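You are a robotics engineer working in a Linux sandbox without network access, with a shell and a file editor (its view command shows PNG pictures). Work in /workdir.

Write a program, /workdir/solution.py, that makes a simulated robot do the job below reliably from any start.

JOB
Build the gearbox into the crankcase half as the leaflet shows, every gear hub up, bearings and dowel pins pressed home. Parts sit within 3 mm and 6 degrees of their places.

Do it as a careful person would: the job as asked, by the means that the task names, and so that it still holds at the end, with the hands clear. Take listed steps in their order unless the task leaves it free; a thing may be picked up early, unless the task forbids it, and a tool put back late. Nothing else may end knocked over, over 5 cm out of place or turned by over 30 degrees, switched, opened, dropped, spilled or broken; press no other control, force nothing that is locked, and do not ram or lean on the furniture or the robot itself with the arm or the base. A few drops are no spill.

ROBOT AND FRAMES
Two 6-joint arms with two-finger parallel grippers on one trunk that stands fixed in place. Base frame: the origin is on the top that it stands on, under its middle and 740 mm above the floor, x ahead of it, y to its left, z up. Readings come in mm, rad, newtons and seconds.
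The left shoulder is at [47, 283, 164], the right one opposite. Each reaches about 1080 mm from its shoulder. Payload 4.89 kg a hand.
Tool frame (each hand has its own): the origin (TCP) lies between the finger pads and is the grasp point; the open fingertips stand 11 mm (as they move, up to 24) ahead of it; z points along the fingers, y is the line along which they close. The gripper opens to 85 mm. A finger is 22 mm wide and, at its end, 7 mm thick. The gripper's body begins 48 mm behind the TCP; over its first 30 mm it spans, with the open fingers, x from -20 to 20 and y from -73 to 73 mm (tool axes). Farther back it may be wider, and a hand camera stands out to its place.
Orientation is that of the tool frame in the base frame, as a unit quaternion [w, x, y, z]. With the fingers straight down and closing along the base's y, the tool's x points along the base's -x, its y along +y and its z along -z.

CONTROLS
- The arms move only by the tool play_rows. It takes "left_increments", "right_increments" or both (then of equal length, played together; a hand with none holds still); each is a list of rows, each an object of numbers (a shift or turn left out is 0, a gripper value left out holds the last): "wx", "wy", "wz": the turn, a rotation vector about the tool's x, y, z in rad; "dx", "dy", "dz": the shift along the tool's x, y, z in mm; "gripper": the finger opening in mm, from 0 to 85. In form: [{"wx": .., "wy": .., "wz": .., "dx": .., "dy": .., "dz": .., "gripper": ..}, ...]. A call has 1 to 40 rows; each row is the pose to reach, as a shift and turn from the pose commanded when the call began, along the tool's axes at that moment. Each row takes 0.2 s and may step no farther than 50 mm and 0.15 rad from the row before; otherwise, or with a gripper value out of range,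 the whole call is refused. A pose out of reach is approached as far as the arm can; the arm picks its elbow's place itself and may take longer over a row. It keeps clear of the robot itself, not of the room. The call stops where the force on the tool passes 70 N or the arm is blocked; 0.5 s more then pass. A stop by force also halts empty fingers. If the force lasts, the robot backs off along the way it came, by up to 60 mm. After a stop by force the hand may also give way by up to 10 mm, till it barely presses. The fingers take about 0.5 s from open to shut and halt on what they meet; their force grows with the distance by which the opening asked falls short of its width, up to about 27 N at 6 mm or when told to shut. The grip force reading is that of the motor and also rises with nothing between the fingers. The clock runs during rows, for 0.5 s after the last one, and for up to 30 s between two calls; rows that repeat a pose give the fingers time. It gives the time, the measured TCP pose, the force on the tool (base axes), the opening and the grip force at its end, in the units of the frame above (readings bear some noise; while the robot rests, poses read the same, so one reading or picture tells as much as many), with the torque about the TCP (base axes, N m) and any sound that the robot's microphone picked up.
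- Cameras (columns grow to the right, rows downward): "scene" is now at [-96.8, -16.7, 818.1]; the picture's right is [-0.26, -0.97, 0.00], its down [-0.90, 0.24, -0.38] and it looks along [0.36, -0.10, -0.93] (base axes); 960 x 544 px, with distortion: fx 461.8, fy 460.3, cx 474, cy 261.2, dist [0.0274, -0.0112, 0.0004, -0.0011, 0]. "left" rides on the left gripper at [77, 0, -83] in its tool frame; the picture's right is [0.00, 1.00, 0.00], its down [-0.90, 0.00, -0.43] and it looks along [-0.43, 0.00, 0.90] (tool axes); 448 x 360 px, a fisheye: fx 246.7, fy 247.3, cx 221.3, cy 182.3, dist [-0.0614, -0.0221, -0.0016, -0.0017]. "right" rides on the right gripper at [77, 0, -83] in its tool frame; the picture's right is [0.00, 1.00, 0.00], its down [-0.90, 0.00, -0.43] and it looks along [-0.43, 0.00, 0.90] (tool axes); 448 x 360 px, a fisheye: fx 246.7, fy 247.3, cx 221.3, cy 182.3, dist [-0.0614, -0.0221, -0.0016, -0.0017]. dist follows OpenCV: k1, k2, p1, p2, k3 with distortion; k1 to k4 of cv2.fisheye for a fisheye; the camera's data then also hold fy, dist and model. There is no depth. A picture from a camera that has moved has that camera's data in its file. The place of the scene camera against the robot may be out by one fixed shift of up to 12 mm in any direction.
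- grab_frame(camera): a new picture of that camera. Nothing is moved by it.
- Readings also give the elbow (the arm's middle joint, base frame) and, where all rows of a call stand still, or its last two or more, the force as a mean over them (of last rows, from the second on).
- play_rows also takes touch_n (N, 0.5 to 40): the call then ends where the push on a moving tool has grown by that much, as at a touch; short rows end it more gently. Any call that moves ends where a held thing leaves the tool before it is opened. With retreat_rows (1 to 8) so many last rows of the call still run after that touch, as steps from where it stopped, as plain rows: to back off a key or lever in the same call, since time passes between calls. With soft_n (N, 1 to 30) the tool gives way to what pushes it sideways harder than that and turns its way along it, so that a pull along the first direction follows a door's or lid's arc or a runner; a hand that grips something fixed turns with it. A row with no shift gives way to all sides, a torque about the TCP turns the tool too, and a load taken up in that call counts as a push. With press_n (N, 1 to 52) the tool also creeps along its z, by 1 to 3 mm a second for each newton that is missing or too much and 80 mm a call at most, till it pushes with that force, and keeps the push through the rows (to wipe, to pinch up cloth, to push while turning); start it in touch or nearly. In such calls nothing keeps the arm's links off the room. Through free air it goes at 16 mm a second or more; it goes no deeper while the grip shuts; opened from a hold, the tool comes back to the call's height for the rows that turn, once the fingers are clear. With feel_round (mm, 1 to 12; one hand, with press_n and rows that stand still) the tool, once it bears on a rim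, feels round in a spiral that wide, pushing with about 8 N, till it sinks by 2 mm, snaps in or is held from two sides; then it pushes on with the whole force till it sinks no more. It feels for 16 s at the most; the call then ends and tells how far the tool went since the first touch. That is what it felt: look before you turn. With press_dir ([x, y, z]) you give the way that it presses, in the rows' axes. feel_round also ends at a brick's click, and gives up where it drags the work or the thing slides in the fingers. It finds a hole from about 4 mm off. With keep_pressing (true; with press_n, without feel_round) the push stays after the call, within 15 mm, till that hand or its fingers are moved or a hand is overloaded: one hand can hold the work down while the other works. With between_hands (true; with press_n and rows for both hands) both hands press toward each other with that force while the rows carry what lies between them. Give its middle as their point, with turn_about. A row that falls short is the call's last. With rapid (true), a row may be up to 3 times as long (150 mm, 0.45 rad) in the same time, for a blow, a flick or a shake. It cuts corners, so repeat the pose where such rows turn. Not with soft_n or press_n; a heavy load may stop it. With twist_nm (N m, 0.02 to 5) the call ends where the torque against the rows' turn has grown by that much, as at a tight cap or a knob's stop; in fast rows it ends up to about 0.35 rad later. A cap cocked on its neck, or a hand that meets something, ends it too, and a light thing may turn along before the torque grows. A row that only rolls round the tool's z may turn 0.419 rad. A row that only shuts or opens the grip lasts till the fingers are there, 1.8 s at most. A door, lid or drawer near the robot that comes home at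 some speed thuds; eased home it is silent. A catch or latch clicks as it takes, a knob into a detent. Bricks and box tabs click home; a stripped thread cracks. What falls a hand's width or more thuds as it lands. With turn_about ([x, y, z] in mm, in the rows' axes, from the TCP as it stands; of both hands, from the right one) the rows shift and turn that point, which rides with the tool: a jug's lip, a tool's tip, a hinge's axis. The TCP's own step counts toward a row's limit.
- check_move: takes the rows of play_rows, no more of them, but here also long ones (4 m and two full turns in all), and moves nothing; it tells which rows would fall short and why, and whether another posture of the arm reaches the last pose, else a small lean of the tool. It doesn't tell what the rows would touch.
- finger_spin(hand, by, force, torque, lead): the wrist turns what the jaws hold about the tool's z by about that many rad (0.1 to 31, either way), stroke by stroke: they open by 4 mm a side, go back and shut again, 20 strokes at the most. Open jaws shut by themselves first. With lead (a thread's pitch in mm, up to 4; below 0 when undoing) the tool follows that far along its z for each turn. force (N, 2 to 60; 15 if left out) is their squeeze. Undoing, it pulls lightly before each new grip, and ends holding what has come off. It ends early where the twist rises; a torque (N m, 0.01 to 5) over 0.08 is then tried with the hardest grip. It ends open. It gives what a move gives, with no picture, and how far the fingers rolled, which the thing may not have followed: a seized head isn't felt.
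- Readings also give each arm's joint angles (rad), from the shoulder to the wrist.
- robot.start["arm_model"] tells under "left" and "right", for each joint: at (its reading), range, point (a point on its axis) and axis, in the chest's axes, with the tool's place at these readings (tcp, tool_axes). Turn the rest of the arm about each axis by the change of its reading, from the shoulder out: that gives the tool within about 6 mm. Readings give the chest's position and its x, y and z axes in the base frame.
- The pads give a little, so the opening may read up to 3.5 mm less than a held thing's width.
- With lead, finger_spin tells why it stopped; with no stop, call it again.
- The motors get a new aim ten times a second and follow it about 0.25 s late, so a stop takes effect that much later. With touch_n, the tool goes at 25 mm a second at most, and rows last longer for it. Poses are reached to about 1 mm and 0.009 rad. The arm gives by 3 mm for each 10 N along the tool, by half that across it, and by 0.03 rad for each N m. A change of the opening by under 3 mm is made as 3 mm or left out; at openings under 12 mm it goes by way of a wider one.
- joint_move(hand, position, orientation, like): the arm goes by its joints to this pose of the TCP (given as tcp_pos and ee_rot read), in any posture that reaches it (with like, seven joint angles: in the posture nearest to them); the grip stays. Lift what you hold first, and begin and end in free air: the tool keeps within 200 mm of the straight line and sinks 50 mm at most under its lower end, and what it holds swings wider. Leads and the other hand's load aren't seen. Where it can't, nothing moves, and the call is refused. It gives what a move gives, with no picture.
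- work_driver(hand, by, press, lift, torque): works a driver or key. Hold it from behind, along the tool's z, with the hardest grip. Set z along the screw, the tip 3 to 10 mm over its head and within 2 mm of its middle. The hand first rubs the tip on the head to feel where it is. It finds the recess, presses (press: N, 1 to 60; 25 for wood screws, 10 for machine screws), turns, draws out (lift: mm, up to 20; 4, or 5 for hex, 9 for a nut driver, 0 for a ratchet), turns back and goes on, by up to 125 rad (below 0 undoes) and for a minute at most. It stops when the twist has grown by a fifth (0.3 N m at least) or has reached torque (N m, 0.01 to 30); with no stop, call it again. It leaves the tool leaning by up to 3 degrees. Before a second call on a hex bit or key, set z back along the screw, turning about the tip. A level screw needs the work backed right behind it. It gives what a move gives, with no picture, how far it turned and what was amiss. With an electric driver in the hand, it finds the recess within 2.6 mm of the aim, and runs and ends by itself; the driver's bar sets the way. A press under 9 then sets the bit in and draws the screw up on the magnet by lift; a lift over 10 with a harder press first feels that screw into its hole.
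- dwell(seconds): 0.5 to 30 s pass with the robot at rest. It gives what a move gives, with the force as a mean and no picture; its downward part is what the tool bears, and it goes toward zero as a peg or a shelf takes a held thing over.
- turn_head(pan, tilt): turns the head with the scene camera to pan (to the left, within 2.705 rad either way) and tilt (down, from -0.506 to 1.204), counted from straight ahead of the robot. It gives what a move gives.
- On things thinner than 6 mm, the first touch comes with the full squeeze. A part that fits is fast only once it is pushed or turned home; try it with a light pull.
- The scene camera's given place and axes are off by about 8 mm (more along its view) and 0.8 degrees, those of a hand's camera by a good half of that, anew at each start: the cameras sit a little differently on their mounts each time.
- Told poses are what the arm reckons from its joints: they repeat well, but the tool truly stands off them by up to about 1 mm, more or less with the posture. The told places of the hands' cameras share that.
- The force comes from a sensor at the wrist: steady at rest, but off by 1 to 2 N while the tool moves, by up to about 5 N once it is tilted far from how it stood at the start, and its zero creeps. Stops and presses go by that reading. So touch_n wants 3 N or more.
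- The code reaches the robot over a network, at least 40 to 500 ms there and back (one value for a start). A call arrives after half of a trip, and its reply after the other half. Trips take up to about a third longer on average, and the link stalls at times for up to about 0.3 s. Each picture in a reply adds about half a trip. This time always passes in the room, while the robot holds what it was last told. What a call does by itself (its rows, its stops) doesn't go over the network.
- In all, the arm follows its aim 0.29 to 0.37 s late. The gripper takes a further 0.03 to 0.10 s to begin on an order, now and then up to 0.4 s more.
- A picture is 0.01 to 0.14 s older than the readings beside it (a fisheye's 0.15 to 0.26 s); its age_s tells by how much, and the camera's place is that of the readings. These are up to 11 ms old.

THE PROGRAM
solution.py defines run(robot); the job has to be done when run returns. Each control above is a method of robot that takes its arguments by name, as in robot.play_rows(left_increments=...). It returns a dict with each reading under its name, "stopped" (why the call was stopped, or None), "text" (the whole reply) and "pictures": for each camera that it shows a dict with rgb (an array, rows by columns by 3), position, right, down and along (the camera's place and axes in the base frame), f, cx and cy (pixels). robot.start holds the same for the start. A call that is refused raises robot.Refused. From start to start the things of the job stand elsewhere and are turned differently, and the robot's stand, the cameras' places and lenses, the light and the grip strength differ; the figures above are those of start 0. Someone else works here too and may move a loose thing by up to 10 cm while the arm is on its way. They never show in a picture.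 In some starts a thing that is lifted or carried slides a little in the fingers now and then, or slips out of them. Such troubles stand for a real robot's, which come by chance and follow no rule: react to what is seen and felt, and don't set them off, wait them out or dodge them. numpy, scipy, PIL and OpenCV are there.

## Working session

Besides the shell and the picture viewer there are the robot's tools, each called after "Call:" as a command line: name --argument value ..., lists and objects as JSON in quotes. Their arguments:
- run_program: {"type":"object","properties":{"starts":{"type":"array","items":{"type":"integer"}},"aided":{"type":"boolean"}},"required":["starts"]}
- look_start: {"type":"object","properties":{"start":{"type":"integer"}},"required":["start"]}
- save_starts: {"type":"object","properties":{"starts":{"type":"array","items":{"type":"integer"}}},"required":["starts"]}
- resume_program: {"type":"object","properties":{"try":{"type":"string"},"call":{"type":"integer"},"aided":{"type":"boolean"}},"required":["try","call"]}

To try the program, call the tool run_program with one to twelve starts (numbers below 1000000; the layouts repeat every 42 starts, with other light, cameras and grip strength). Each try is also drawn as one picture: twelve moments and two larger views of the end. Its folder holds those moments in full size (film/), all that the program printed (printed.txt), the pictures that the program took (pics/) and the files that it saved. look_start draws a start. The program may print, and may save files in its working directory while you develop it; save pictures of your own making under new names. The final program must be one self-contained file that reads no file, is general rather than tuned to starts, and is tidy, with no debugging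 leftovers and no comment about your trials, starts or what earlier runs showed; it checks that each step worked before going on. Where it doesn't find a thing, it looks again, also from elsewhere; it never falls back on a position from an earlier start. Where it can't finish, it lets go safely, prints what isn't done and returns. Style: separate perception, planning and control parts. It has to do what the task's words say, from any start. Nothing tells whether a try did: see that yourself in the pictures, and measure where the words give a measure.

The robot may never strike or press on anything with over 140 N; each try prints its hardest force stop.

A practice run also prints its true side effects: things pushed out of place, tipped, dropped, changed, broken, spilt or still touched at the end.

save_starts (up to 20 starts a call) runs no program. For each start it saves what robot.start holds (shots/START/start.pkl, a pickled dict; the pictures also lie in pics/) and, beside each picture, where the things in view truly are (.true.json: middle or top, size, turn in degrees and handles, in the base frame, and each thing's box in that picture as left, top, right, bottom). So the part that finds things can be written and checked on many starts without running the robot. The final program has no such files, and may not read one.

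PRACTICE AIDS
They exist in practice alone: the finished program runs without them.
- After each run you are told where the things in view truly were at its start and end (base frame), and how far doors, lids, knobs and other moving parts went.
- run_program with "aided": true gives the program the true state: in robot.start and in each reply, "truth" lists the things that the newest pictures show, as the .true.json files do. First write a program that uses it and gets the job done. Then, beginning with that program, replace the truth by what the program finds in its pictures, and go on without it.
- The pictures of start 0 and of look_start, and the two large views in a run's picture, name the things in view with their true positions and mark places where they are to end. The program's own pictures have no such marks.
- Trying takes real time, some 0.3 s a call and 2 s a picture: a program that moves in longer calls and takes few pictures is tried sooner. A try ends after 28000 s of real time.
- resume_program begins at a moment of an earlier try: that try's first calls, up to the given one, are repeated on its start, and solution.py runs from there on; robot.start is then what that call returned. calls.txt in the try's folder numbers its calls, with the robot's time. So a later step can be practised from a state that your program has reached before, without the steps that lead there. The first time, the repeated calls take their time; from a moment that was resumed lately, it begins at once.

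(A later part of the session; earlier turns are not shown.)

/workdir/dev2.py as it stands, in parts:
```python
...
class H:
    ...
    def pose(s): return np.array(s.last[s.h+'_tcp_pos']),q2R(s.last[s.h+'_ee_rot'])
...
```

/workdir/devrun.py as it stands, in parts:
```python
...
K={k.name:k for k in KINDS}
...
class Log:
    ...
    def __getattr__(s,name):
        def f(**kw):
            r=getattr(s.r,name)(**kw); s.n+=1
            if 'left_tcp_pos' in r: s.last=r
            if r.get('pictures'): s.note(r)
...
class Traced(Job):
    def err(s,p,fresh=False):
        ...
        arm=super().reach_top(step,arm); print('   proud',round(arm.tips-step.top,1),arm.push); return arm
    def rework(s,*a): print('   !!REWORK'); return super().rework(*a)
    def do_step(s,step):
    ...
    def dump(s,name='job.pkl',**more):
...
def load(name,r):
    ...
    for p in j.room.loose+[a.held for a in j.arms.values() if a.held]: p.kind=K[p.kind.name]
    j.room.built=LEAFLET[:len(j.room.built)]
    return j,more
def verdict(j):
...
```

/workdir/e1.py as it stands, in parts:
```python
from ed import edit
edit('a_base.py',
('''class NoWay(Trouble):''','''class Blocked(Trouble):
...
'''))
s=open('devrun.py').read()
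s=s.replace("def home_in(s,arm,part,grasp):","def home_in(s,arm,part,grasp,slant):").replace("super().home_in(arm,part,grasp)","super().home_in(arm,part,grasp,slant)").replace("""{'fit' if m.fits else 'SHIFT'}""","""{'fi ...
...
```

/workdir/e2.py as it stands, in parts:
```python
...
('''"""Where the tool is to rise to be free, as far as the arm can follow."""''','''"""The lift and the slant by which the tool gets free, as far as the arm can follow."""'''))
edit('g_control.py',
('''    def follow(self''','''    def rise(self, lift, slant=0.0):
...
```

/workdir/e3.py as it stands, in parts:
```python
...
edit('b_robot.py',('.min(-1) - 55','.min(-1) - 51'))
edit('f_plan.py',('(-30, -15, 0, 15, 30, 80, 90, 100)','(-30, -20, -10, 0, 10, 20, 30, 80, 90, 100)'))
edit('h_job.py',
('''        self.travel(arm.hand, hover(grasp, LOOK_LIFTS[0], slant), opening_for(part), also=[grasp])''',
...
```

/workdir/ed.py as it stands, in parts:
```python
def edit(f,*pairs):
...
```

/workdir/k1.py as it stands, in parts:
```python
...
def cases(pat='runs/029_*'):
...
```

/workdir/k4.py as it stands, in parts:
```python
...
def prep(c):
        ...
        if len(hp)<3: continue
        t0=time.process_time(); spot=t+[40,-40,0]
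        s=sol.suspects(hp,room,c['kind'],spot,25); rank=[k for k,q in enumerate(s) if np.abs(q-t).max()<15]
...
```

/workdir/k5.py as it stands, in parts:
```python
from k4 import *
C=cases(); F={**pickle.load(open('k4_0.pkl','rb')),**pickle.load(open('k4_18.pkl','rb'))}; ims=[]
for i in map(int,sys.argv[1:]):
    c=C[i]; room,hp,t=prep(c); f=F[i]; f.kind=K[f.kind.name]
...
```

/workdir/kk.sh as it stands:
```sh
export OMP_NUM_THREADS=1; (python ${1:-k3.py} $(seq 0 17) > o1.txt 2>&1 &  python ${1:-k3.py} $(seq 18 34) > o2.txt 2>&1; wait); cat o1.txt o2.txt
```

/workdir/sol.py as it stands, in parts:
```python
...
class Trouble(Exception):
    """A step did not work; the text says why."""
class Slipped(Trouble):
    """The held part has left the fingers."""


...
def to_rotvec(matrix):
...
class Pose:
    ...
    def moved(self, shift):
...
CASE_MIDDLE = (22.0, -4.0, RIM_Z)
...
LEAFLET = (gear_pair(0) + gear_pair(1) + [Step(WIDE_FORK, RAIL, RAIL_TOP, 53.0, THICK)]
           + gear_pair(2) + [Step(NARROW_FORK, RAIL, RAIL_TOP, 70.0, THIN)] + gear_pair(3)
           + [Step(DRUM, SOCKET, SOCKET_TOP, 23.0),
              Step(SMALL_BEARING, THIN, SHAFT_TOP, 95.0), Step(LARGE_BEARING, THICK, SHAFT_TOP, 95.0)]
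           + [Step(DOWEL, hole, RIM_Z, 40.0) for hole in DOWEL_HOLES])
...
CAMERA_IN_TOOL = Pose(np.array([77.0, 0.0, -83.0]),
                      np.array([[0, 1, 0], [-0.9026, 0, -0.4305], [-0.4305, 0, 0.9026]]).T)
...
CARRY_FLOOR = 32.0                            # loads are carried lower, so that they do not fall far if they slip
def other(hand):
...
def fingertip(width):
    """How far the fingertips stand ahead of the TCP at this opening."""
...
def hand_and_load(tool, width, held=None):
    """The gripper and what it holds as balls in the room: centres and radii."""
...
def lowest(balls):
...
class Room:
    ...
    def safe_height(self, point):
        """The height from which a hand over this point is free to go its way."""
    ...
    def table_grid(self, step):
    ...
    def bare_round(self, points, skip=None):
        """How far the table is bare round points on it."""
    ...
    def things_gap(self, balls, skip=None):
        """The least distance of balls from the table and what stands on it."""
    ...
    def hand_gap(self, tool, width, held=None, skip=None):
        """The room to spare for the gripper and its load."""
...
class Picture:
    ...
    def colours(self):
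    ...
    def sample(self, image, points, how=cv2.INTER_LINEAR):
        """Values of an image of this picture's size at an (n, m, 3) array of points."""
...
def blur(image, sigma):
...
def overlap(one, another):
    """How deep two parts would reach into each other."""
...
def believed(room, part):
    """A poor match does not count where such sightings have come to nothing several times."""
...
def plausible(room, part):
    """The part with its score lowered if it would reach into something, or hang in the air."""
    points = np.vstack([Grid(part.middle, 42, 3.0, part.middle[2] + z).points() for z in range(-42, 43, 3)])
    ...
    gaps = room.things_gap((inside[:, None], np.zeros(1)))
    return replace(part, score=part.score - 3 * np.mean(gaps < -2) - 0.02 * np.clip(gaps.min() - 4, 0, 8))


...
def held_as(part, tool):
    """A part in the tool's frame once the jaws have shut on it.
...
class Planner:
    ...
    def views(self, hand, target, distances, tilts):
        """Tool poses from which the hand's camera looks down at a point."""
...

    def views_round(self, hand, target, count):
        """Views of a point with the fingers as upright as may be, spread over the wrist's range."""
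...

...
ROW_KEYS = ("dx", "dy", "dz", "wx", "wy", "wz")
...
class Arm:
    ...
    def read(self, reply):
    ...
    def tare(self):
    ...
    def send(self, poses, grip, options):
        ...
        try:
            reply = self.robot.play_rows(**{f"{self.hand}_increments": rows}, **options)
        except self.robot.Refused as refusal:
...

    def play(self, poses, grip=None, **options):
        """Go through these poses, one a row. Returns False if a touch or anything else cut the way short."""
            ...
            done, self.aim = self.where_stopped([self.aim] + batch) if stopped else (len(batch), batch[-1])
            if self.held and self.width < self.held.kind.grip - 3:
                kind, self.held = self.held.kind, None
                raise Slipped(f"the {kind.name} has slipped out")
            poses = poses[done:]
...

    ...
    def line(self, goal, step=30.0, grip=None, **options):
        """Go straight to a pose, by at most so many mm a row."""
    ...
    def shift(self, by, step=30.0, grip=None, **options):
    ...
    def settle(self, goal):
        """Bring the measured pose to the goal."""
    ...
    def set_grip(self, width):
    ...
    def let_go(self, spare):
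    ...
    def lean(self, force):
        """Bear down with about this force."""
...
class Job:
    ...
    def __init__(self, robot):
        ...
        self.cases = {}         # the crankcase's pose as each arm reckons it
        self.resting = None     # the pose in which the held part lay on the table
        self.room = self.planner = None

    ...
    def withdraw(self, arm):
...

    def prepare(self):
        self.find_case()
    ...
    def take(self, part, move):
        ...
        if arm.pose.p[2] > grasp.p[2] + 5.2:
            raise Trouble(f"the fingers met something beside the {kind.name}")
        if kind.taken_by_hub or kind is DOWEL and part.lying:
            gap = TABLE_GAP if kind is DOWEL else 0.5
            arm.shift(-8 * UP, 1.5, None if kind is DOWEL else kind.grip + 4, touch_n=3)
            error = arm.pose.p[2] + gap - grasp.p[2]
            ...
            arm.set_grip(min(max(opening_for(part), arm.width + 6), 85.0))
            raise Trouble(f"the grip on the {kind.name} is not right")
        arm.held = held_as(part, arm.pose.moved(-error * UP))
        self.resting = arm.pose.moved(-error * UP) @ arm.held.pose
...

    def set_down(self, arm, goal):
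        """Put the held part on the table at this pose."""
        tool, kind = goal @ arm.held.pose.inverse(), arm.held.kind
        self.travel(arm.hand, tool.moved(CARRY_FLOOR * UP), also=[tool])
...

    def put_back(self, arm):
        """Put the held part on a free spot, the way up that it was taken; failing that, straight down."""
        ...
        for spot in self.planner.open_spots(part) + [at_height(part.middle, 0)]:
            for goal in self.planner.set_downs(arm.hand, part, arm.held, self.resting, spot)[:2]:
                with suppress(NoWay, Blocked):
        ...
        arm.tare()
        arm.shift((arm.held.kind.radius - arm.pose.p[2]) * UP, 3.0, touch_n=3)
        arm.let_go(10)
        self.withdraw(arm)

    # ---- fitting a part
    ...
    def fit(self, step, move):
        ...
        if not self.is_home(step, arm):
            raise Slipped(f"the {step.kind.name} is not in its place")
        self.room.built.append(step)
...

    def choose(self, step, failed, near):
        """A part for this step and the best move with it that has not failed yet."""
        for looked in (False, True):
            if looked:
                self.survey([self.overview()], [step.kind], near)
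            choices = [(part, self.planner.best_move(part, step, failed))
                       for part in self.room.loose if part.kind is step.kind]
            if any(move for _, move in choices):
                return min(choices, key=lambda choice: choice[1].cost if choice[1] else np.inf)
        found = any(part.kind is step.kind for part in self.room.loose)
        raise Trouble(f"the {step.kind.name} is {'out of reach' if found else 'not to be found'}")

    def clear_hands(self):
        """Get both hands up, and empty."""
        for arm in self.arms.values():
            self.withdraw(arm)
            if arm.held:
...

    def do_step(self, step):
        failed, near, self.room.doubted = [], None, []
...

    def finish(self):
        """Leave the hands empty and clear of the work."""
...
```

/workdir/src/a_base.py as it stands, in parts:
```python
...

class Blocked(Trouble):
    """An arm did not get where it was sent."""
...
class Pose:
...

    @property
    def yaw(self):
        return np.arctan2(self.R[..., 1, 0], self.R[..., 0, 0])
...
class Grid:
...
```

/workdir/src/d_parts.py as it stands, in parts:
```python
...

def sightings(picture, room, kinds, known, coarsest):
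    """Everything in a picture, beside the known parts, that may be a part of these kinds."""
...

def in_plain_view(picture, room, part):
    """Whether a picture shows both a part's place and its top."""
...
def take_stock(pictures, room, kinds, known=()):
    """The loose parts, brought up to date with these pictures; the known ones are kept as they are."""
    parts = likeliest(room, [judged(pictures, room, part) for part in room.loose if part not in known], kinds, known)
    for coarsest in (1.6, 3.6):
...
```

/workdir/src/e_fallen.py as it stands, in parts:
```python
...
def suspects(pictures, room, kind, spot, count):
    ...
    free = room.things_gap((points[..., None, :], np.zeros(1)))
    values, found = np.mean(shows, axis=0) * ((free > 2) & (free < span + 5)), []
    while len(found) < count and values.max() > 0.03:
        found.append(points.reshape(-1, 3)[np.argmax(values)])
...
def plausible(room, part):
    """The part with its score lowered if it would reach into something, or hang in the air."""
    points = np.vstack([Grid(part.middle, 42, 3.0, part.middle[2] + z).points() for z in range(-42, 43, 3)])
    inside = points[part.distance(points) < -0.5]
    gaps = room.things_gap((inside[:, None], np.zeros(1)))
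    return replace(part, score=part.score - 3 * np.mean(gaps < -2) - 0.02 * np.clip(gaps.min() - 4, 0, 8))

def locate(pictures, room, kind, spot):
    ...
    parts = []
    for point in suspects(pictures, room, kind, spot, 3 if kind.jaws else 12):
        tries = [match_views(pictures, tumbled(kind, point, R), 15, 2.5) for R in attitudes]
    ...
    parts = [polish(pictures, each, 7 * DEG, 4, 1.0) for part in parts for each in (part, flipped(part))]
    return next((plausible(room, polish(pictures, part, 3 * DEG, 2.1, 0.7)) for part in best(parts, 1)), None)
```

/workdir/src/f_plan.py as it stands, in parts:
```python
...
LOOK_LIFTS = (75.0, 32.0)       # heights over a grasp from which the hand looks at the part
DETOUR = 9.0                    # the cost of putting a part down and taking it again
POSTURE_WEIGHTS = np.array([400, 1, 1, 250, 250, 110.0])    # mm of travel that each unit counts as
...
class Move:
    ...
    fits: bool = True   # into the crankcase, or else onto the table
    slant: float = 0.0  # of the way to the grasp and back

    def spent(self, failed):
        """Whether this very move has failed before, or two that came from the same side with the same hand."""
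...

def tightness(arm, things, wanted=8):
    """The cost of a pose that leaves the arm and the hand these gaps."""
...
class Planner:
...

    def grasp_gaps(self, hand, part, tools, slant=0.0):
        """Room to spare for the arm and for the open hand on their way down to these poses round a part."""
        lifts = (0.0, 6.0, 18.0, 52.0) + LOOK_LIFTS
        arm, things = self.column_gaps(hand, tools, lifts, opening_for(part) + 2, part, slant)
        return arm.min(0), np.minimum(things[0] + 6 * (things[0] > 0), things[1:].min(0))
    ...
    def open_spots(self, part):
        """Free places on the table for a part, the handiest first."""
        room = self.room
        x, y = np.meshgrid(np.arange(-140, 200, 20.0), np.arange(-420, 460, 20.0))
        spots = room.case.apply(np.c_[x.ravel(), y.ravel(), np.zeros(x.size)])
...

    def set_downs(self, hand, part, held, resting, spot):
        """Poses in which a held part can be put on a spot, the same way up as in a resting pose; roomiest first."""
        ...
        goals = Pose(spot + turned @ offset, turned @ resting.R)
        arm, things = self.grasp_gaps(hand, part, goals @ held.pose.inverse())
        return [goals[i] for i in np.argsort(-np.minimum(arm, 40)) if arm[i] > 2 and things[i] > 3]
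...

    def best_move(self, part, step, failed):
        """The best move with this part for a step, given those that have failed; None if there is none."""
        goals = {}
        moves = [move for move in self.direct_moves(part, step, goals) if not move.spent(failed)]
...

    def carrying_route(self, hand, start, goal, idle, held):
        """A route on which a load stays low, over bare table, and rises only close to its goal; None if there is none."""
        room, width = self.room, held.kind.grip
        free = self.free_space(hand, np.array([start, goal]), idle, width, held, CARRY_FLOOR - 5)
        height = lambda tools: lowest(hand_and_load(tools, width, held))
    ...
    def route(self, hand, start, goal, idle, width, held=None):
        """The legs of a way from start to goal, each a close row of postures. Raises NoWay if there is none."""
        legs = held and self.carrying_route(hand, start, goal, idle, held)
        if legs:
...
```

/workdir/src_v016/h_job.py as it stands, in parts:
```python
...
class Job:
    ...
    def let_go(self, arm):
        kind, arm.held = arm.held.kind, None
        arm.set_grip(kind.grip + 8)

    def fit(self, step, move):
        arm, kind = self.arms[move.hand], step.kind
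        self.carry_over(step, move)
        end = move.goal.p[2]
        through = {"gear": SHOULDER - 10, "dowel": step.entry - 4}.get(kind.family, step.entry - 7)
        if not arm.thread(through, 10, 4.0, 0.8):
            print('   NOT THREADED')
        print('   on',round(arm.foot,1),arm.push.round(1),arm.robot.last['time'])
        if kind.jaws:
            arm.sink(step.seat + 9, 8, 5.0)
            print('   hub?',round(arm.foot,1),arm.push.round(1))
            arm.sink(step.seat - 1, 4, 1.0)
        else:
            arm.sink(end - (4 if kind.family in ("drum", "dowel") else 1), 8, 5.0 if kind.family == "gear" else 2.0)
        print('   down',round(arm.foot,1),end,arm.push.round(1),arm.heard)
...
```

```bash
cd /workdir && python - <<'E'
from ed import edit
edit('a_base.py',
('''class Blocked(Trouble):''','''class Misjudged(Trouble):
    """A part did not feel as it looked."""


class Blocked(Trouble):'''),
('''    @property
    def bottom(self):''','''    def filling(self):
        """Points that fill it."""
        points = np.vstack([Grid(self.kind.centre, 42, 3.0, z).points() for z in np.arange(1, self.kind.height, 2.5)])
        points = self.pose.apply(points)
        return points[self.distance(points) < -0.5]

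    @property
    def bottom(self):'''))
edit('e_fallen.py',
(('''    points = np.vstack([Grid(part.middle, 42, 3.0''','''    return replace(part, score=part.score - 3'''),
'''    gaps = room.things_gap((part.filling()[:, None], np.zeros(1)))
'''),
('''    values, found = np.mean(shows, axis=0) * ((free > 2) & (free < span + 5)), []
    while len(found) < count and values.max() > 0.03:''','''    values = np.mean(shows, axis=0) * ((free > 2) & (free < span + 5)) / (1 + norm(points - spot) / 200)
    found = []
    while len(found) < count and values.max() > 0.02:'''),
('3 if kind.jaws else 12','3 if kind.jaws else 14'),
('''    return next((plausible(room, polish(pictures, part, 3 * DEG, 2.1, 0.7)) for part in best(parts, 1)), None)
''','''    for part in best(parts, 1):
        rivals = [polish(pictures, tumbled(rival, part.middle, part.pose.R), 7 * DEG, 6, 1.0) for rival in KINDS
                  if rival is not kind and (rival.family, rival.colour) == (kind.family, kind.colour)]
        if all(rival.score < part.score + 0.05 for rival in rivals):
            return plausible(room, polish(pictures, part, 3 * DEG, 2.1, 0.7))
    return None


def settled(room, part):
    """A fallen part as one that lies in the usual way, if it does."""
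    kind, (x, y, rise) = part.kind, part.pose.R[:, 2]
    lying = kind in (DRUM, DOWEL) and abs(rise) < 0.5
    usual = resting(kind, part.middle, np.arctan2(y, x) if lying else part.pose.yaw, lying)
    alone = room.bare_round(part.middle) > part.span        # then it has nothing to lean on
    flush = abs(part.middle[2] - usual.middle[2]) < 2
    if kind.misfit(rise) < (35 if alone else 6 * flush) * DEG or kind is DOWEL and alone:
        return replace(usual, score=0.7, pixel=1.0)
    return part


def stray_patches(picture, room, kind):
    """Places on the table where a picture shows a kind's colour and no part is known to lie."""
    colour = "metal" if kind.colour == "silver" or kind.family == "bearing" else kind.colour
    return [middle for middle, size, area in patches(picture, room, colour, room.loose, 3.6)
            if area > 6 * kind.radius and size < 150]
'''))
edit('a_base.py',('''    @property
    def taken_by_hub(self):''','''    def misfit(self, rise):
        """How far from a usual way of lying it is with its axis rising so steeply."""
        rise = np.clip(rise, -1, 1)
        upright = np.arccos(np.abs(rise) if self.family in ("bearing", "dowel") else rise)
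        return np.minimum(upright, np.arcsin(np.abs(rise))) if self.family in ("drum", "dowel") else upright

    @property
    def taken_by_hub(self):'''))
edit('d_parts.py',(('def sightings(','def in_plain_view('),'''def patches(picture, room, colour, known, coarsest):
    """Patches of a colour on the open table, beside the known parts, as (middle, length, area)."""
    grid = room.table_grid(2.0)
    shows = picture.sample(picture.colours[colour], grid.points()) * open_table(picture, room, grid, coarsest, known)
    boxes = cv2.connectedComponentsWithStats(np.uint8(blur(shows, 1.5 / grid.step) > 0.35))[2][1:]
    return [(at_height(grid.place(left + (width - 1) / 2, top + (height - 1) / 2), 0), max(width, height) * grid.step,
             cells * grid.step ** 2) for left, top, width, height, cells in boxes]


def sightings(picture, room, kinds, known, coarsest):
    """Everything in a picture, beside the known parts, that may be a part of these kinds."""
    found = []
    for colour in sorted({kind.colour for kind in kinds}):
        for middle, size, area in patches(picture, room, colour, known, coarsest):
            for kind in kinds:
                span = 2 * kind.radius + 45 * bool(kind.jaws)
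                if kind.colour == colour and area > 3 * span and 0.6 * span < size < 200:
                    found.append(search(picture, kind, middle, max(size - span, 0) / 2 + 8))
    return [part for part in found if part.score > 0.3]


'''),
('''    """The loose parts, brought up to date with these pictures; the known ones are kept as they are."""
''','''    """The loose parts, brought up to date with these pictures; known and fallen ones are kept as they are."""
    known = [*known, *(part for part in room.loose if part.askew)]
'''))
edit('f_plan.py',
('''    slant: float = 0.0  # of the way to the grasp and back
''','''    slant: float = 0.0  # of the way to the grasp and back
    widths: tuple = ()  # of a fallen part between the pads, and of the open hand
'''),
('''def tightness(''','''def pinches(part):
    """The ways to pinch a fallen part across a round piece or by its faces: (width, tool poses, their costs)."""
    kind = part.kind
    across = (rot(2, TURNS)[:, None] @ rot(1, TURNS)).reshape(-1, 3, 3)
    along = (rot(2, TURNS)[:, None] @ rot(0, [-np.pi / 2, np.pi / 2])).reshape(-1, 3, 3)
    lines = [(2 * radius, (low + high) / 2, across, 0) for radius, low, high in kind.slices if high - low > kind.height / 4]
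    lines += [(kind.height, kind.height / 2, along, 0)] + [(10.0, 5.0, along, kind.radius)] * kind.taken_by_hub
    for width, level, attitudes, short in lines:
        R = part.pose.R @ attitudes
        R = R[(R[:, 2, 2] < -0.46) & (np.abs(R[:, 2, 1]) < 0.5)]
        which, depth, aside = (a.ravel() for a in np.meshgrid(np.arange(len(R)), (3, 7, 11), (-8, 0, 8)))
        R, tip = R[which], fingertip(width)
        tools = Pose(part.pose.apply(level * UP) + R[..., 2] * (depth - short - tip)[:, None] + R[..., 0] * aside[:, None], R)
        x, y, z = np.moveaxis((part.filling()[::3] - tools.p[:, None]) @ R, -1, 0)
        clean = ~np.any((np.abs(x) < 11.5) & (z < tip + 0.5) & (np.abs(y) > width / 2 + 0.5), axis=1)
        cost = 0.3 * (11 - depth) + 0.2 * np.abs(aside) + 6 * np.abs(R[:, 2, 1]) + 2 * (1 + R[:, 2, 2]) + 3 * (attitudes is along)
        yield width, tools[clean], cost[clean]


def righted(held, width):
    """How nearly the usual way up a hand can put a held part on the table, and the part's pose then."""
    axis = held.pose.R[:, 2]
    leans = rot(0 if abs(axis[1]) > 0.7 else 1, np.arange(-65, 66, 5) * DEG)
    attitudes = DOWN @ leans
    bottoms = (attitudes[:, 2] @ np.vstack(held.hulls()).T).min(1)
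    clear = lowest(hand_and_load(Pose(-bottoms[:, None] * UP, attitudes), width)) > 3
    misses = held.kind.misfit(attitudes[:, 2] @ axis) + 0.3 * (1 - leans[:, 2, 2]) + 9 * ~clear
    best = np.argmin(misses)
    return misses[best], Pose(-bottoms[best] * UP, attitudes[best]) @ held.pose


def tightness('''),
('''    def best_move(self, part, step, failed):
        """The best move with this part for a step, given those that have failed; None if there is none."""
        goals = {}''','''    def pinching_moves(self, part, spare):
        """Ways to pinch a fallen part with the hand open so much wider, cheapest first, as yet for any hand and spot."""
        moves = []
        for width, tools, costs in pinches(part):
            opening = min(width + spare, 85.0)
            gaps = self.room.hand_gap(tools, opening, skip=part) if len(costs) else costs
            for i in np.flatnonzero(gaps > -1):
                held = Part(part.kind, tools[i].inverse() @ part.pose, askew=True)
                miss, goal = righted(held, opening)
                cost = costs[i] + shortfall(gaps[i], 4) + 0.2 * shortfall(20, miss / DEG) - 0.3 * (opening - width)
                moves.append(Move(None, tools[i], held, goal, cost + 3 * DETOUR, False, 0.0, (width, opening)))
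        return moves

    def righting_move(self, part, failed):
        """The best move that brings a fallen part to a free spot, as nearly the right way up as can be; or None."""
        moves = sorted(self.pinching_moves(part, 14) + self.pinching_moves(part, 6), key=lambda move: move.cost)
        spots = self.open_spots(part)[:4]
        for move in moves[:600]:
            opening = move.widths[1]
            for slant in SLANTS:
                tools = hover(move.grasp, PINCH_LIFTS, slant)
                centres, radii = hand_and_load(tools, opening)
                if min((part.distance(centres) - radii).min(), self.room.hand_gap(tools, opening, skip=part).min()) < -1:
                    continue
                for hand in self.hands:
                    move = replace(move, hand=hand, slant=slant)
                    arm, _ = self.column_gaps(hand, move.grasp[None], PINCH_LIFTS[::2], opening, part, slant)
                    for spot in spots * bool(arm.min() > -3 and not move.spent(failed)):
                        for goal in self.set_downs(hand, part, move.held, move.goal, spot, opening):
                            return replace(move, goal=goal)
        return None

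    def best_move(self, part, step, failed):
        """The best move with this part for a step, given those that have failed; None if there is none."""
        if part.askew:
            return self.righting_move(part, failed)
        goals = {}'''),
('''DETOUR = 9.0 ''','''PINCH_LIFTS = np.array([0, 4, 9, 15, 22, 32, 45, 60, 75, 90.0])     # on the way to a fallen part
DETOUR = 9.0 '''),
('''    def grasp_gaps(self, hand, part, tools, slant=0.0):''','''    def grasp_gaps(self, hand, part, tools, slant=0.0, opening=None):'''),
('lifts, opening_for(part) + 2, part, slant)','lifts, opening or opening_for(part) + 2, part, slant)'),
('def set_downs(self, hand, part, held, resting, spot):','def set_downs(self, hand, part, held, resting, spot, opening=None):'),
('self.grasp_gaps(hand, part, goals @ held.pose.inverse())','self.grasp_gaps(hand, part, goals @ held.pose.inverse(), 0.0, opening)'),
('def carrying_route(self, hand, start, goal, idle, held):','def carrying_route(self, hand, start, goal, idle, width, held):'),
('room, width = self.room, held.kind.grip\n','room = self.room\n'),
('self.carrying_route(hand, start, goal, idle, held)','self.carrying_route(hand, start, goal, idle, width, held)'),
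)
E
python build.py
cat > k7.py <<'E'
from k4 import *
C=cases()
if not os.path.exists('found.pkl'):
    out={}
    for i,c in enumerate(C):
        room,hp,t=prep(c)
        if len(hp)<3: continue
        k=c['kind']; import k3
        f=k3.locate(hp,k,t+[3,-3,3])[0] if not k.jaws else sol.locate(hp,room,k,t); out[i]=f
    pickle.dump(out,open('found.pkl','wb'))
F=pickle.load(open('found.pkl','rb'))
for i in map(int,sys.argv[1:]):
    if i not in F: continue
    c=C[i]; room,hp,t=prep(c); f=F[i]; f.kind=K[f.kind.name]; j=c['job']; t0=time.process_time()
    u=settled(room,f); room.loose.append(f); m=j.planner.righting_move(f,[])
    tl=lambda R:round(np.arccos(R[2,2].clip(-1,1))/DEG)
    print(i,short(f.kind),c['truth']['tilt'],(t-room.case.p).round().astype(int).tolist(),'askew' if u.askew else 'usual',m and (m.hand,round(m.cost,1),m.widths,'slant',m.slant,'hand',180-tl(m.grasp.R),'->',180-tl((m.goal@m.held.pose.inverse()).R),'part',tl(m.goal.R),'gap',round(float(room.hand_gap(m.grasp,m.widths[1],skip=f)),1)),round(time.process_time()-t0),'s',flush=True)
E
timeout 570 python k7.py 0
```

```text
Traceback (most recent call last):
  File "/workdir/k7.py", line 9, in <module>
    f=k3.locate(hp,k,t+[3,-3,3])[0] if not k.jaws else sol.locate(hp,room,k,t); out[i]=f
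      ~~~~~~~~~^^^^^^^^^^^^^^^^^
  File "/workdir/k3.py", line 90, in locate
    tries = sorted((match_views(pictures, posed(kind, point, R), 15, 2.5) for R in attitudes), key=lambda p: -p.score)
  File "/workdir/k3.py", line 90, in <genexpr>
    tries = sorted((match_views(pictures, posed(kind, point, R), 15, 2.5) for R in attitudes), key=lambda p: -p.score)
                    ~~~~~~~~~~~^^^^^^^^^^^^^^^^^^^^^^^^^^^^^^^^^^^^^^^^^^
  File "/workdir/k3.py", line 59, in match_views
    total = total + WE * edge_fit(picture, part, shifts, step) / len(pictures)
                         ~~~~~~~~^^^^^^^^^^^^^^^^^^^^^^^^^^^^^
  File "/workdir/k3.py", line 50, in edge_fit
    if key not in picture.__dict__: picture.__dict__[key]=blur(grain(picture), 0.4 * step / picture.pixel_size(part.middle))
                                                          ~~~~^^^^^^^^^^^^^^^^^^^^^^^^^^^^^^^^^^^^^^^^^^^^^^^^^^^^^^^^^^^^^^
  File "/workdir/sol.py", line 797, in blur
    return cv2.GaussianBlur(image, (0, 0), sigma)
           ~~~~~~~~~~~~~~~~^^^^^^^^^^^^^^^^^^^^^^
cv2.error: OpenCV(4.12.0) :-1: error: (-5:Bad argument) in function 'GaussianBlur'
> Overload resolution failed:
>  - src is not a numpy array, neither a scalar
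>  - Expected Ptr<cv::UMat> for argument 'src'
```

```bash
cd /workdir && export OMP_NUM_THREADS=1; sed -i 's/spot=t+\[40,-40,0\]/spot=t+[20,-20,0]/' k4.py; python - <<'E'
s=open('k7.py').read()
a=s.index("if not os.path.exists"); b=s.index("for i in map(")
s=s[:a]+"F={**pickle.load(open('k4_0.pkl','rb')),**pickle.load(open('k4_18.pkl','rb'))}\n"+s[b:].replace("if i not in F:","if not F.get(i):")
open('k7.py','w').write(s)
E
bash kk.sh k4.py | grep -v " ok "
```

```text
9 none
```

```bash
cd /workdir && cp o1.txt f1.txt; cp o2.txt f2.txt; timeout 570 bash kk.sh k7.py; cat o1.txt o2.txt | wc -l
```

```text
0 XSbl 0 [88, 194, 19] askew ('right', np.float64(24.2), (22.0, 36.0), 'slant', 0.0, 'hand', 10, '->', 0, 'part', 0, 'gap', 5.8) 5 s
1 lasi 180 [-107, -82, 9] askew ('left', np.float64(36.6), (69.5, 83.5), 'slant', 0.0, 'hand', 59, '->', 50, 'part', 70, 'gap', 5.3) 4 s
2 wish 13 [9, -45, 33] askew ('left', np.float64(25.3), (17.4, 31.4), 'slant', 0.0, 'hand', 12, '->', 0, 'part', 0, 'gap', 4.2) 1 s
3 labl 180 [-97, 64, 9] askew ('left', np.float64(37.3), (47.0, 61.0), 'slant', 0.0, 'hand', 49, '->', 65, 'part', 65, 'gap', 4.5) 4 s
4 nash 167 [300, 281, 4] askew ('left', np.float64(45.6), (17.4, 31.4), 'slant', 0.0, 'hand', 11, '->', 65, 'part', 95, 'gap', 2.9) 1 s
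5 XSsi 21 [5, -196, 17] askew ('left', np.float64(22.9), (52.5, 66.5), 'slant', 0.0, 'hand', 1, '->', 0, 'part', 20, 'gap', 5.0) 4 s
6 dopi 90 [14, 46, 27] askew None 1 s
7 XSbl 90 [69, 222, 13] askew ('right', np.float64(26.6), (27.5, 41.5), 'slant', 0.0, 'hand', 10, '->', 65, 'part', 15, 'gap', 4.8) 2 s
8 XLsi 5 [121, -128, 12] askew ('left', np.float64(25.2), (30.0, 44.0), 'slant', 0.0, 'hand', 3, '->', 0, 'part', 0, 'gap', 7.5) 5 s
10 smsi 76 [-17, -47, 60] askew ('left', np.float64(24.1), (61.0, 75.0), 'slant', 0.0, 'hand', 19, '->', 45, 'part', 15, 'gap', 5.1) 2 s
11 XSsi 180 [-216, -64, 9] askew ('right', np.float64(36.0), (52.5, 66.5), 'slant', 0.0, 'hand', 47, '->', 65, 'part', 65, 'gap', 6.5) 3 s
12 XLsi 17 [84, -163, 20] askew ('right', np.float64(25.3), (30.0, 44.0), 'slant', 0.0, 'hand', 17, '->', 0, 'part', 0, 'gap', 14.0) 5 s
14 wish 21 [71, -112, 13] askew ('left', np.float64(26.7), (17.4, 31.4), 'slant', 0.0, 'hand', 14, '->', 10, 'part', 0, 'gap', 4.4) 1 s
15 labl 156 [20, 5, 34] askew ('left', np.float64(45.0), (47.0, 61.0), 'slant', 0.0, 'hand', 18, '->', 65, 'part', 85, 'gap', 2.5) 3 s
16 XSsi 180 [-281, -115, 9] askew ('right', np.float64(36.2), (52.5, 66.5), 'slant', 0.0, 'hand', 48, '->', 65, 'part', 65, 'gap', 5.3) 3 s
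17 shdr 107 [58, -23, 45] askew ('left', np.float64(30.2), (70, 84), 'slant', 0.0, 'hand', 34, '->', 0, 'part', 90, 'gap', 4.3) 1 s
18 XLsi 4 [78, -180, 11] usual ('right', np.float64(25.2), (30.0, 44.0), 'slant', 0.0, 'hand', 2, '->', 0, 'part', 0, 'gap', 13.8) 5 s
19 wish 167 [186, -76, 4] askew ('left', np.float64(35.8), (17.4, 31.4), 'slant', 0.0, 'hand', 49, '->', 65, 'part', 55, 'gap', 3.7) 2 s
20 labl 125 [21, 37, 41] askew ('left', np.float64(41.9), (47.0, 61.0), 'slant', 0.0, 'hand', 9, '->', 65, 'part', 65, 'gap', -0.7) 1 s
21 smsi 15 [-34, -146, 15] askew ('left', np.float64(25.3), (30.0, 44.0), 'slant', 0.0, 'hand', 13, '->', 0, 'part', 0, 'gap', 5.1) 4 s
22 XLbl 22 [19, 54, 53] askew ('left', np.float64(25.2), (22.0, 36.0), 'slant', 0.0, 'hand', 13, '->', 10, 'part', 0, 'gap', 4.9) 4 s
23 XSsi 0 [30, -189, 19] askew ('left', np.float64(23.0), (52.5, 66.5), 'slant', 0.0, 'hand', 7, '->', 10, 'part', 20, 'gap', 4.2) 5 s
24 laba 19 [17, -161, 28] askew ('left', np.float64(23.1), (40, 54), 'slant', 0.0, 'hand', 3, '->', 0, 'part', 20, 'gap', 4.6) 5 s
25 dopi 90 [31, -44, 27] askew None 1 s
26 XSbl 90 [10, -58, 35] askew ('left', np.float64(39.9), (17, 23), 'slant', 0.0, 'hand', 12, '->', 35, 'part', 55, 'gap', 4.5) 1 s
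28 lasi 180 [-50, -356, 9] askew ('left', np.float64(36.6), (69.5, 83.5), 'slant', 0.0, 'hand', 59, '->', 50, 'part', 70, 'gap', 7.1) 6 s
29 wish 90 [108, -125, 14] askew ('left', np.float64(28.3), (17.4, 31.4), 'slant', 0.0, 'hand', 13, '->', 65, 'part', 15, 'gap', 3.9) 0 s
30 XSsi 23 [109, -110, 17] askew ('left', np.float64(23.4), (52.5, 66.5), 'slant', 0.0, 'hand', 5, '->', 5, 'part', 15, 'gap', 3.8) 5 s
31 laba 90 [-68, -54, 20] askew ('left', np.float64(25.1), (40, 54), 'slant', 0.0, 'hand', 59, '->', 5, 'part', 155, 'gap', 5.0) 1 s
32 lasi 180 [101, -257, 9] askew ('left', np.float64(36.6), (69.5, 83.5), 'slant', 0.0, 'hand', 59, '->', 50, 'part', 70, 'gap', 5.5) 4 s
33 labl 0 [10, 75, 57] askew ('left', np.float64(23.1), (47.0, 61.0), 'slant', 0.0, 'hand', 24, '->', 0, 'part', 20, 'gap', 5.5) 5 s
34 smsi 0 [13, -86, 57] askew ('left', np.float64(22.8), (61.0, 75.0), 'slant', 0.0, 'hand', 0, '->', 15, 'part', 15, 'gap', 6.0) 6 s
32
```

```bash
cd /workdir && cat > k8.py <<'E'
from k4 import *
C=cases();F={**pickle.load(open('k4_0.pkl','rb')),**pickle.load(open('k4_18.pkl','rb'))}
for i in (6,25):
    c=C[i]; room,hp,t=prep(c); f=F[i]; f.kind=K[f.kind.name]; j=c['job']; room.loose.append(f); print(f.middle,f.pose.R[:,2])
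    for w,tools,costs in pinches(f):
        for sp in (14,6):
            g=room.hand_gap(tools,w+sp,skip=f); print(w,sp,len(g),np.sort(g)[::-1][:60:6])
    ms=sorted(j.planner.pinching_moves(f,14)+j.planner.pinching_moves(f,6),key=lambda m:m.cost)
    for m in ms[:8]:
        tools=hover(m.grasp,PINCH_LIFTS,0); ce,r=hand_and_load(tools,m.widths[1])
        print(round(m.cost),m.widths,m.grasp.R[:,2],(f.distance(ce)-r).min().round(1),room.hand_gap(tools,m.widths[1],skip=f),room.hand_gap(hover(m.grasp,PINCH_LIFTS,24),m.widths[1],skip=f))
E
python k8.py
```

```text
[270.7 204.8  27. ] [-0.4  0.9 -0. ]
10 14 1350 [-3.1 -3.5 -3.6 -4.4 -4.8 -4.9 -5.2 -5.5 -5.6 -5.8]
10 6 1350 [-2.9 -3.3 -3.5 -3.8 -4.2 -4.4 -4.6 -4.7 -5.  -5.7]
20 14 234 [-3.  -3.1 -3.1 -3.3 -3.7 -4.3 -5.  -5.7 -6.3 -6.8]
20 6 234 [-2.8 -3.3 -3.5 -3.9 -4.3 -5.  -5.6 -6.2 -6.8 -7.3]
[286.8  64.5  26. ] [-0.   1.  -0.1]
10 14 1512 [-3.9 -4.5 -5.4 -5.6 -5.8 -6.  -6.  -6.2 -6.4 -6.5]
10 6 1512 [-2.  -3.3 -4.  -4.4 -4.7 -5.3 -5.5 -5.7 -5.9 -6.1]
20 14 234 [-3.5 -6.8 -7.3 -7.8 -8.2 -8.4 -8.5 -8.9 -9.  -9.3]
20 6 234 [-3.4 -6.1 -6.9 -7.7 -8.2 -8.3 -8.8 -9.  -9.3 -9.5]
```

```bash
cd /workdir && python - <<'E'
from ed import edit
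edit('f_plan.py',
('0.2 * shortfall(20, miss / DEG)','0.2 * shortfall(8, miss / DEG)'),
('width)) > 3\n    misses','width)) > 1.5\n    misses'),
('''    def views_round(self, hand, target, count):''','''    def inspection(self, target):
        """The hand that can look at a point from the most varied sides, and its views."""
        spread = lambda tools: norm(np.std([(tool @ CAMERA_IN_TOOL).p[:2] for tool in tools], axis=0)) if tools else 0
        return max(((hand, self.views_round(hand, target, 4)) for hand in self.hands), key=lambda way: spread(way[1]))

    def views_round(self, hand, target, count):'''))
edit('g_control.py',
('if self.held and self.width < self.held.kind.grip - 3:','if self.held and self.width < (3 if self.held.askew else self.held.kind.grip - 3):'))
edit('h_job.py',
('''        self.resting = None     # the pose in which the held part lay on the table
''','''        self.resting = None     # a pose in which the held part can be put on the table
        self.lost = []          # (kind, last place) of parts that may have fallen over
'''),
('''    def prepare(self):''','''    def examine(self, kind, spot):
        """A part of this kind near a spot, any way up, as views from all round show it; or None."""
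        for _ in range(2):
            hand, tools = self.planner.inspection(at_height(spot, 20))
            pictures = []
            for tool in tools:
                with suppress(Trouble):
                    self.travel(hand, tool, 85.0)
                    pictures.append(self.picture(hand))
            part = locate(pictures, self.room, kind, at_height(spot, 20)) if len(pictures) > 1 else None
            if part is None or part.score < 0.3 or not believed(self.room, part):
                return None
            if norm((part.middle - spot)[:2]) < 60:
                break
            spot = part.middle
        return part

    def leads(self, kind, near):
        """Spots where a lost part may be, one after the other."""
        room = self.room
        yield near
        picture = self.overview()
        strays = sorted(stray_patches(picture, room, kind), key=lambda spot: norm(spot - near))
        yield from strays[:2]
        yield room.case.apply(CASE_MIDDLE)
        known = [part for part in room.loose if part.kind is kind]
        self.survey([picture], [kind] * (len(known) + 1), near)
        seen = [part for part in room.loose if part.kind is kind and all(overlap(part, each) < 0 for each in known)]
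        room.loose = [part for part in room.loose if part not in seen]
        yield from [part.middle for part in seen] + strays[2:5]

    def recover(self, kind, near):
        """Look for a lost part till it is plainly seen; else make do with the likeliest match."""
        found, spots = [], []
        for spot in self.leads(kind, near):
            if all(norm((spot - earlier)[:2]) > 50 for earlier in spots):
                spots.append(spot)
                found += filter(None, [self.examine(kind, spot)])
                if found and found[-1].score > 0.55:
                    break
        if found:
            self.room.loose.append(settled(self.room, max(found, key=lambda part: part.score)))

    def prepare(self):'''),
('''            raise Trouble(f"the fingers met something beside the {kind.name}")
        if kind.taken_by_hub or''','''            raise Misjudged(f"the fingers met something beside the {kind.name}")
        if kind.taken_by_hub or'''),
('''            raise Trouble(f"the fingers met something beside the {kind.name}")
        arm.set_grip(0)
        self.room.loose.remove(part)
''','''            raise Misjudged(f"the fingers met something beside the {kind.name}")
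        arm.set_grip(0)
'''),
('''            raise Trouble(f"the grip on the {kind.name} is not right")
        arm.held = held_as(part, arm.pose.moved(-error * UP))''','''            raise Misjudged(f"the grip on the {kind.name} is not right")
        self.room.loose.remove(part)
        arm.held = held_as(part, arm.pose.moved(-error * UP))'''),
('''    def set_down(self, arm, goal):''','''    def pinch(self, part, move):
        """Pick a fallen part up as it lies."""
        arm, (width, opening) = self.arms[move.hand], move.widths
        high = self.room.safe_height(move.grasp.p) - lowest(hand_and_load(move.grasp, opening))
        way = [hover(move.grasp, lift, move.slant) for lift in np.r_[np.arange(high, 14, -5), np.arange(12, -1, -2)]]
        self.travel(arm.hand, way[0], opening, also=way[::5])
        arm.settle(way[0])
        arm.tare()
        arm.play([pose.moved(arm.aim.p - way[0].p) for pose in way], touch_n=4)
        if arm.pose.p[2] > move.grasp.p[2] + 4:
            raise Misjudged(f"the fingers met something beside the {part.kind.name}")
        arm.set_grip(0)
        if abs(arm.width + 1 - width) > 4:
            arm.set_grip(opening)
            raise Misjudged(f"the grip on the {part.kind.name} is not right")
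        self.room.loose.remove(part)
        arm.held, self.resting = replace(part, pose=arm.pose.inverse() @ part.pose), move.goal
        with suppress(Blocked):
            arm.rise(CARRY_FLOOR, move.slant)
        self.withdraw(arm)

    def set_down(self, arm, goal):'''),
(('''        tool, kind = goal @ arm.held.pose.inverse(), arm.held.kind''','''    def put_back('''),
'''        held = arm.held
        tool = goal @ held.pose.inverse()
        self.travel(arm.hand, tool.moved(CARRY_FLOOR * UP), also=[tool])
        arm.tare()
        if arm.line(tool.moved(5 * UP), 5.0, touch_n=4):
            arm.shift((-10 if held.askew else -7) * UP, 1.0, touch_n=3)
        arm.lean(0)
        arm.let_go(14 if held.askew else 10)
        if held.askew:      # it may lean on the hand, and comes to rest as that draws back
            self.lost.append((held.kind, Part(held.kind, goal).middle))
            with suppress(Blocked):
                arm.shift(-45 * arm.aim.R[:, 2], 4.0)
        else:
            self.room.loose.append(Part(held.kind, goal, 0.7, 1.0))
        self.withdraw(arm)

'''),
('''self.planner.set_downs(arm.hand, part, arm.held, self.resting, spot)[:2]''','''self.planner.set_downs(arm.hand, part, arm.held, self.resting, spot, arm.width + 10)[:2]'''),
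('''        arm.shift((arm.held.kind.radius - arm.pose.p[2]) * UP, 3.0, touch_n=3)
        arm.let_go(10)
''','''        arm.shift((arm.held.kind.radius - arm.pose.p[2]) * UP, 3.0, touch_n=3)
        arm.let_go(10)
        self.lost.append((part.kind, arm.pose.p))
'''),
(('''    def choose(self, step, failed, near):''','''    def clear_hands('''),'''    def choose(self, step, failed, near):
        """A part for this step and the best move with it that has not failed yet."""
        while self.lost:
            self.recover(*self.lost.pop())
        parts = lambda: [part for part in self.room.loose if part.kind is step.kind]
        for look in ("none", "survey", "search"):
            if look == "survey":
                self.survey([self.overview()], [step.kind], near)
            if look == "search" and len(parts()) < self.expected().count(step.kind):
                self.recover(step.kind, near)
            choices = [(part, move) for part in parts() if (move := self.planner.best_move(part, step, failed))]
            if choices:
                return min(choices, key=lambda choice: choice[1].cost)
        raise Trouble(f"the {step.kind.name} is {'out of reach' if parts() else 'not to be found'}")

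'''),
(('''    def do_step(self, step):''','''    def finish('''),'''    def take_note(self, trouble, part, move, failed):
        """Learn what there is to learn from a move that went wrong."""
        room = self.room
        if isinstance(trouble, Slipped):
            self.lost.append((part.kind, self.arms[move.hand].pose.p))
        elif not isinstance(trouble, Elsewhere) or part not in room.loose:
            failed.append(move)
            room.doubted += [part] * (not part.sure)
            room.loose = [each for each in room.loose if believed(room, each)]
        if isinstance(trouble, Misjudged):
            room.loose = [each for each in room.loose if each is not part]
            self.lost.append((part.kind, part.middle))

    def do_step(self, step):
        failed, near, self.room.doubted = [], self.room.case.p, []
        for _ in range(20):
            part, move = self.choose(step, failed, near)
            near, self.planner.shunned = part.middle, []
            try:
                (self.pinch if part.askew else self.take)(part, move)
                if move.fits:
                    self.fit(step, move)
                    return self.clear_hands()
                self.set_down(self.arms[move.hand], move.goal)
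                failed = [each for each in failed if not each.fits]     # the part has a new chance where it now lies
            except Stuck:
                raise
            except Trouble as trouble:
                print(f"{trouble}; trying again")
                self.take_note(trouble, part, move, failed)
                self.clear_hands()
        raise Trouble(f"the {step.kind.name} could not be fitted")

'''))
E
python build.py; grep -n "def believed" -A6 sol.py; grep -n "def sure" -A6 sol.py
```

```text
1152:def believed(room, part):
1153-    """A poor match does not count where such sightings have come to nothing several times."""
1154-    doubts = sum(each.kind is part.kind and norm(each.middle - part.middle) < 40 for each in room.doubted)
1155-    return part.sure or part.score > 0.33 and doubts < (3 if part.score > 0.45 else 1)
1156-
1157-
1158-def likeliest(room, parts, kinds, known):
317:    def sure(self):
318-        """Whether it was seen well enough to leave no doubt."""
319-        least = {"gear": 0.68, "dowel": 0.68, "drum": 0.6}.get(self.kind.family, 0.45)
320-        return self.pixel < 2.0 and self.score > least
321-
322-    @property
323-    def yaw(self):
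```

```bash
cd /workdir && python - <<'E'
from ed import edit
edit('a_base.py',
('''    """The held part has left the fingers."""
''','''    """A part has left the fingers, about at this place."""

    def __init__(self, kind, place):
        super().__init__(f"the {kind.name} has slipped out")
        self.lost = (kind, place)
'''),
('''        return self.pixel < 2.0 and self.score > least''','''        return self.pixel < 2.0 and self.score > (0.68 if self.askew else least)'''))
edit('g_control.py',('raise Slipped(f"the {kind.name} has slipped out")','raise Slipped(kind, self.pose.p)'))
edit('e_fallen.py',
('''    """The part with its score lowered if it would reach into something, or hang in the air."""''','''    """The part with its score lowered if it would reach into something or hang in the air, or is not believed."""'''),
('''    return replace(part, score=part.score - 3 * np.mean(gaps < -2) - 0.02 * np.clip(gaps.min() - 4, 0, 8))''',
'''    doubt = 3 * np.mean(gaps < -2) + 0.02 * np.clip(gaps.min() - 4, 0, 8) + 0.3 * (not believed(room, part))
    return replace(part, score=part.score - doubt)'''))
edit('h_job.py',
('part.score < 0.3 or not believed(self.room, part):','part.score < 0.33:'),
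('raise Slipped(f"the {step.kind.name} is not in its place")','raise Slipped(step.kind, move.goal.p)'),
('self.lost.append((part.kind, self.arms[move.hand].pose.p))','self.lost.append(trouble.lost)'),
('''            self.withdraw(arm)
            if arm.held:
                self.put_back(arm)
''','''            try:
                self.withdraw(arm)
                if arm.held:
                    self.put_back(arm)
            except Slipped as slip:
                self.lost.append(slip.lost)
                self.withdraw(arm)
'''))
s=open('devrun.py').read()
s=s.replace("    def rework(s,*a)",'''    def examine(s,kind,spot):
        s.robot.tag='examine'; t=time.process_time(); lo=len(s.robot.shots); p=super().examine(kind,spot); e,tr=s.err(p or Part(kind,Pose(at_height(spot,0),np.eye(3))))
        print('   examine',short(kind),at_height(spot,0)-s.room.case.p,'->',p and (round(p.score,2),(p.middle-s.room.case.p).round().tolist(),round(np.arccos(p.pose.R[2,2].clip(-1,1))/DEG)),'err',e,tr and tr['tilt'],'pics',lo,len(s.robot.shots),'cpu',round(time.process_time()-t)); return p
    def pinch(s,part,move):
        print('   pinch',move.widths,'hand',round(np.arccos(-(move.goal@move.held.pose.inverse()).R[2,2].clip(-1,1))/DEG),'part',round(np.arccos(move.goal.R[2,2].clip(-1,1))/DEG)); s.robot.tag='pinch'; return super().pinch(part,move)
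    def recover(s,kind,near):
        s.dump(f'lost_{s.robot.n}.pkl',lost=(kind.name,near)); super().recover(kind,near)
    def rework(s,*a)''')
s=s.replace("    j.room.built=LEAFLET[:len(j.room.built)]\n","    j.room.built=LEAFLET[:len(j.room.built)]; j.lost=[(K[k.name],p) for k,p in getattr(j,'lost',[])]\n    for p in j.room.doubted: p.kind=K[p.kind.name]\n")
open('devrun.py','w').write(s)
E
python build.py
cat > x4.py <<'E'
"dev: artificial drops, then the normal recovery"
from devrun import *
import sol
class Dropper(Traced):
    chance=0.4
    def carry_over(s,step,move):
        if not hasattr(s,'rng'): s.rng=np.random.default_rng(int(s.robot.start['left_tcp_pos'][0]*10)); s.tried=set()
        arm=s.arms[move.hand]; hand=move.hand
        if step in s.tried or s.rng.random()>s.chance: s.tried.add(step); return super().carry_over(step,move)
        s.tried.add(step)
        def cut(poses,*a,**k):
            del arm.play; poses=list(poses); n=len(poses)-int(s.rng.integers(3,9)); n=max(n,1)
            arm.play(poses[:max(n-20,0)]); poses=poses[max(n-20,0):]; n=min(n,20)
            steps=[arm.aim.inverse()@p for p in poses[:n+2]]; rows=[dict(zip(ROW_KEYS,map(float,np.r_[t.p,to_rotvec(t.R)]))) for t in steps]; rows[n-1]['gripper']=min(arm.width+10,85)
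            arm.held=None; arm.read(s.robot.play_rows(**{hand+'_increments':rows})); arm.aim=poses[len(rows)-1]; arm.play([arm.aim]*2,0)
            print('   DROP',short(step.kind),poses[n-1].p-s.room.case.p); raise Slipped(step.kind,arm.pose.p)
        arm.play=cut
        try: super().carry_over(step,move)
        finally: arm.__dict__.pop('play',None)
@logged
def run(r):
    j=Dropper(r); j.prepare()
    for step in LEAFLET:
        try: j.do_step(step)
        except Trouble as e:
            print('GAVE UP',e); j.clear_hands(); break
    j.finish(); verdict(j)
E
cat > solution.py <<'E'
import sys; sys.path.insert(0,"/workdir")
from x4 import run
E
```

```text
(no output)
```

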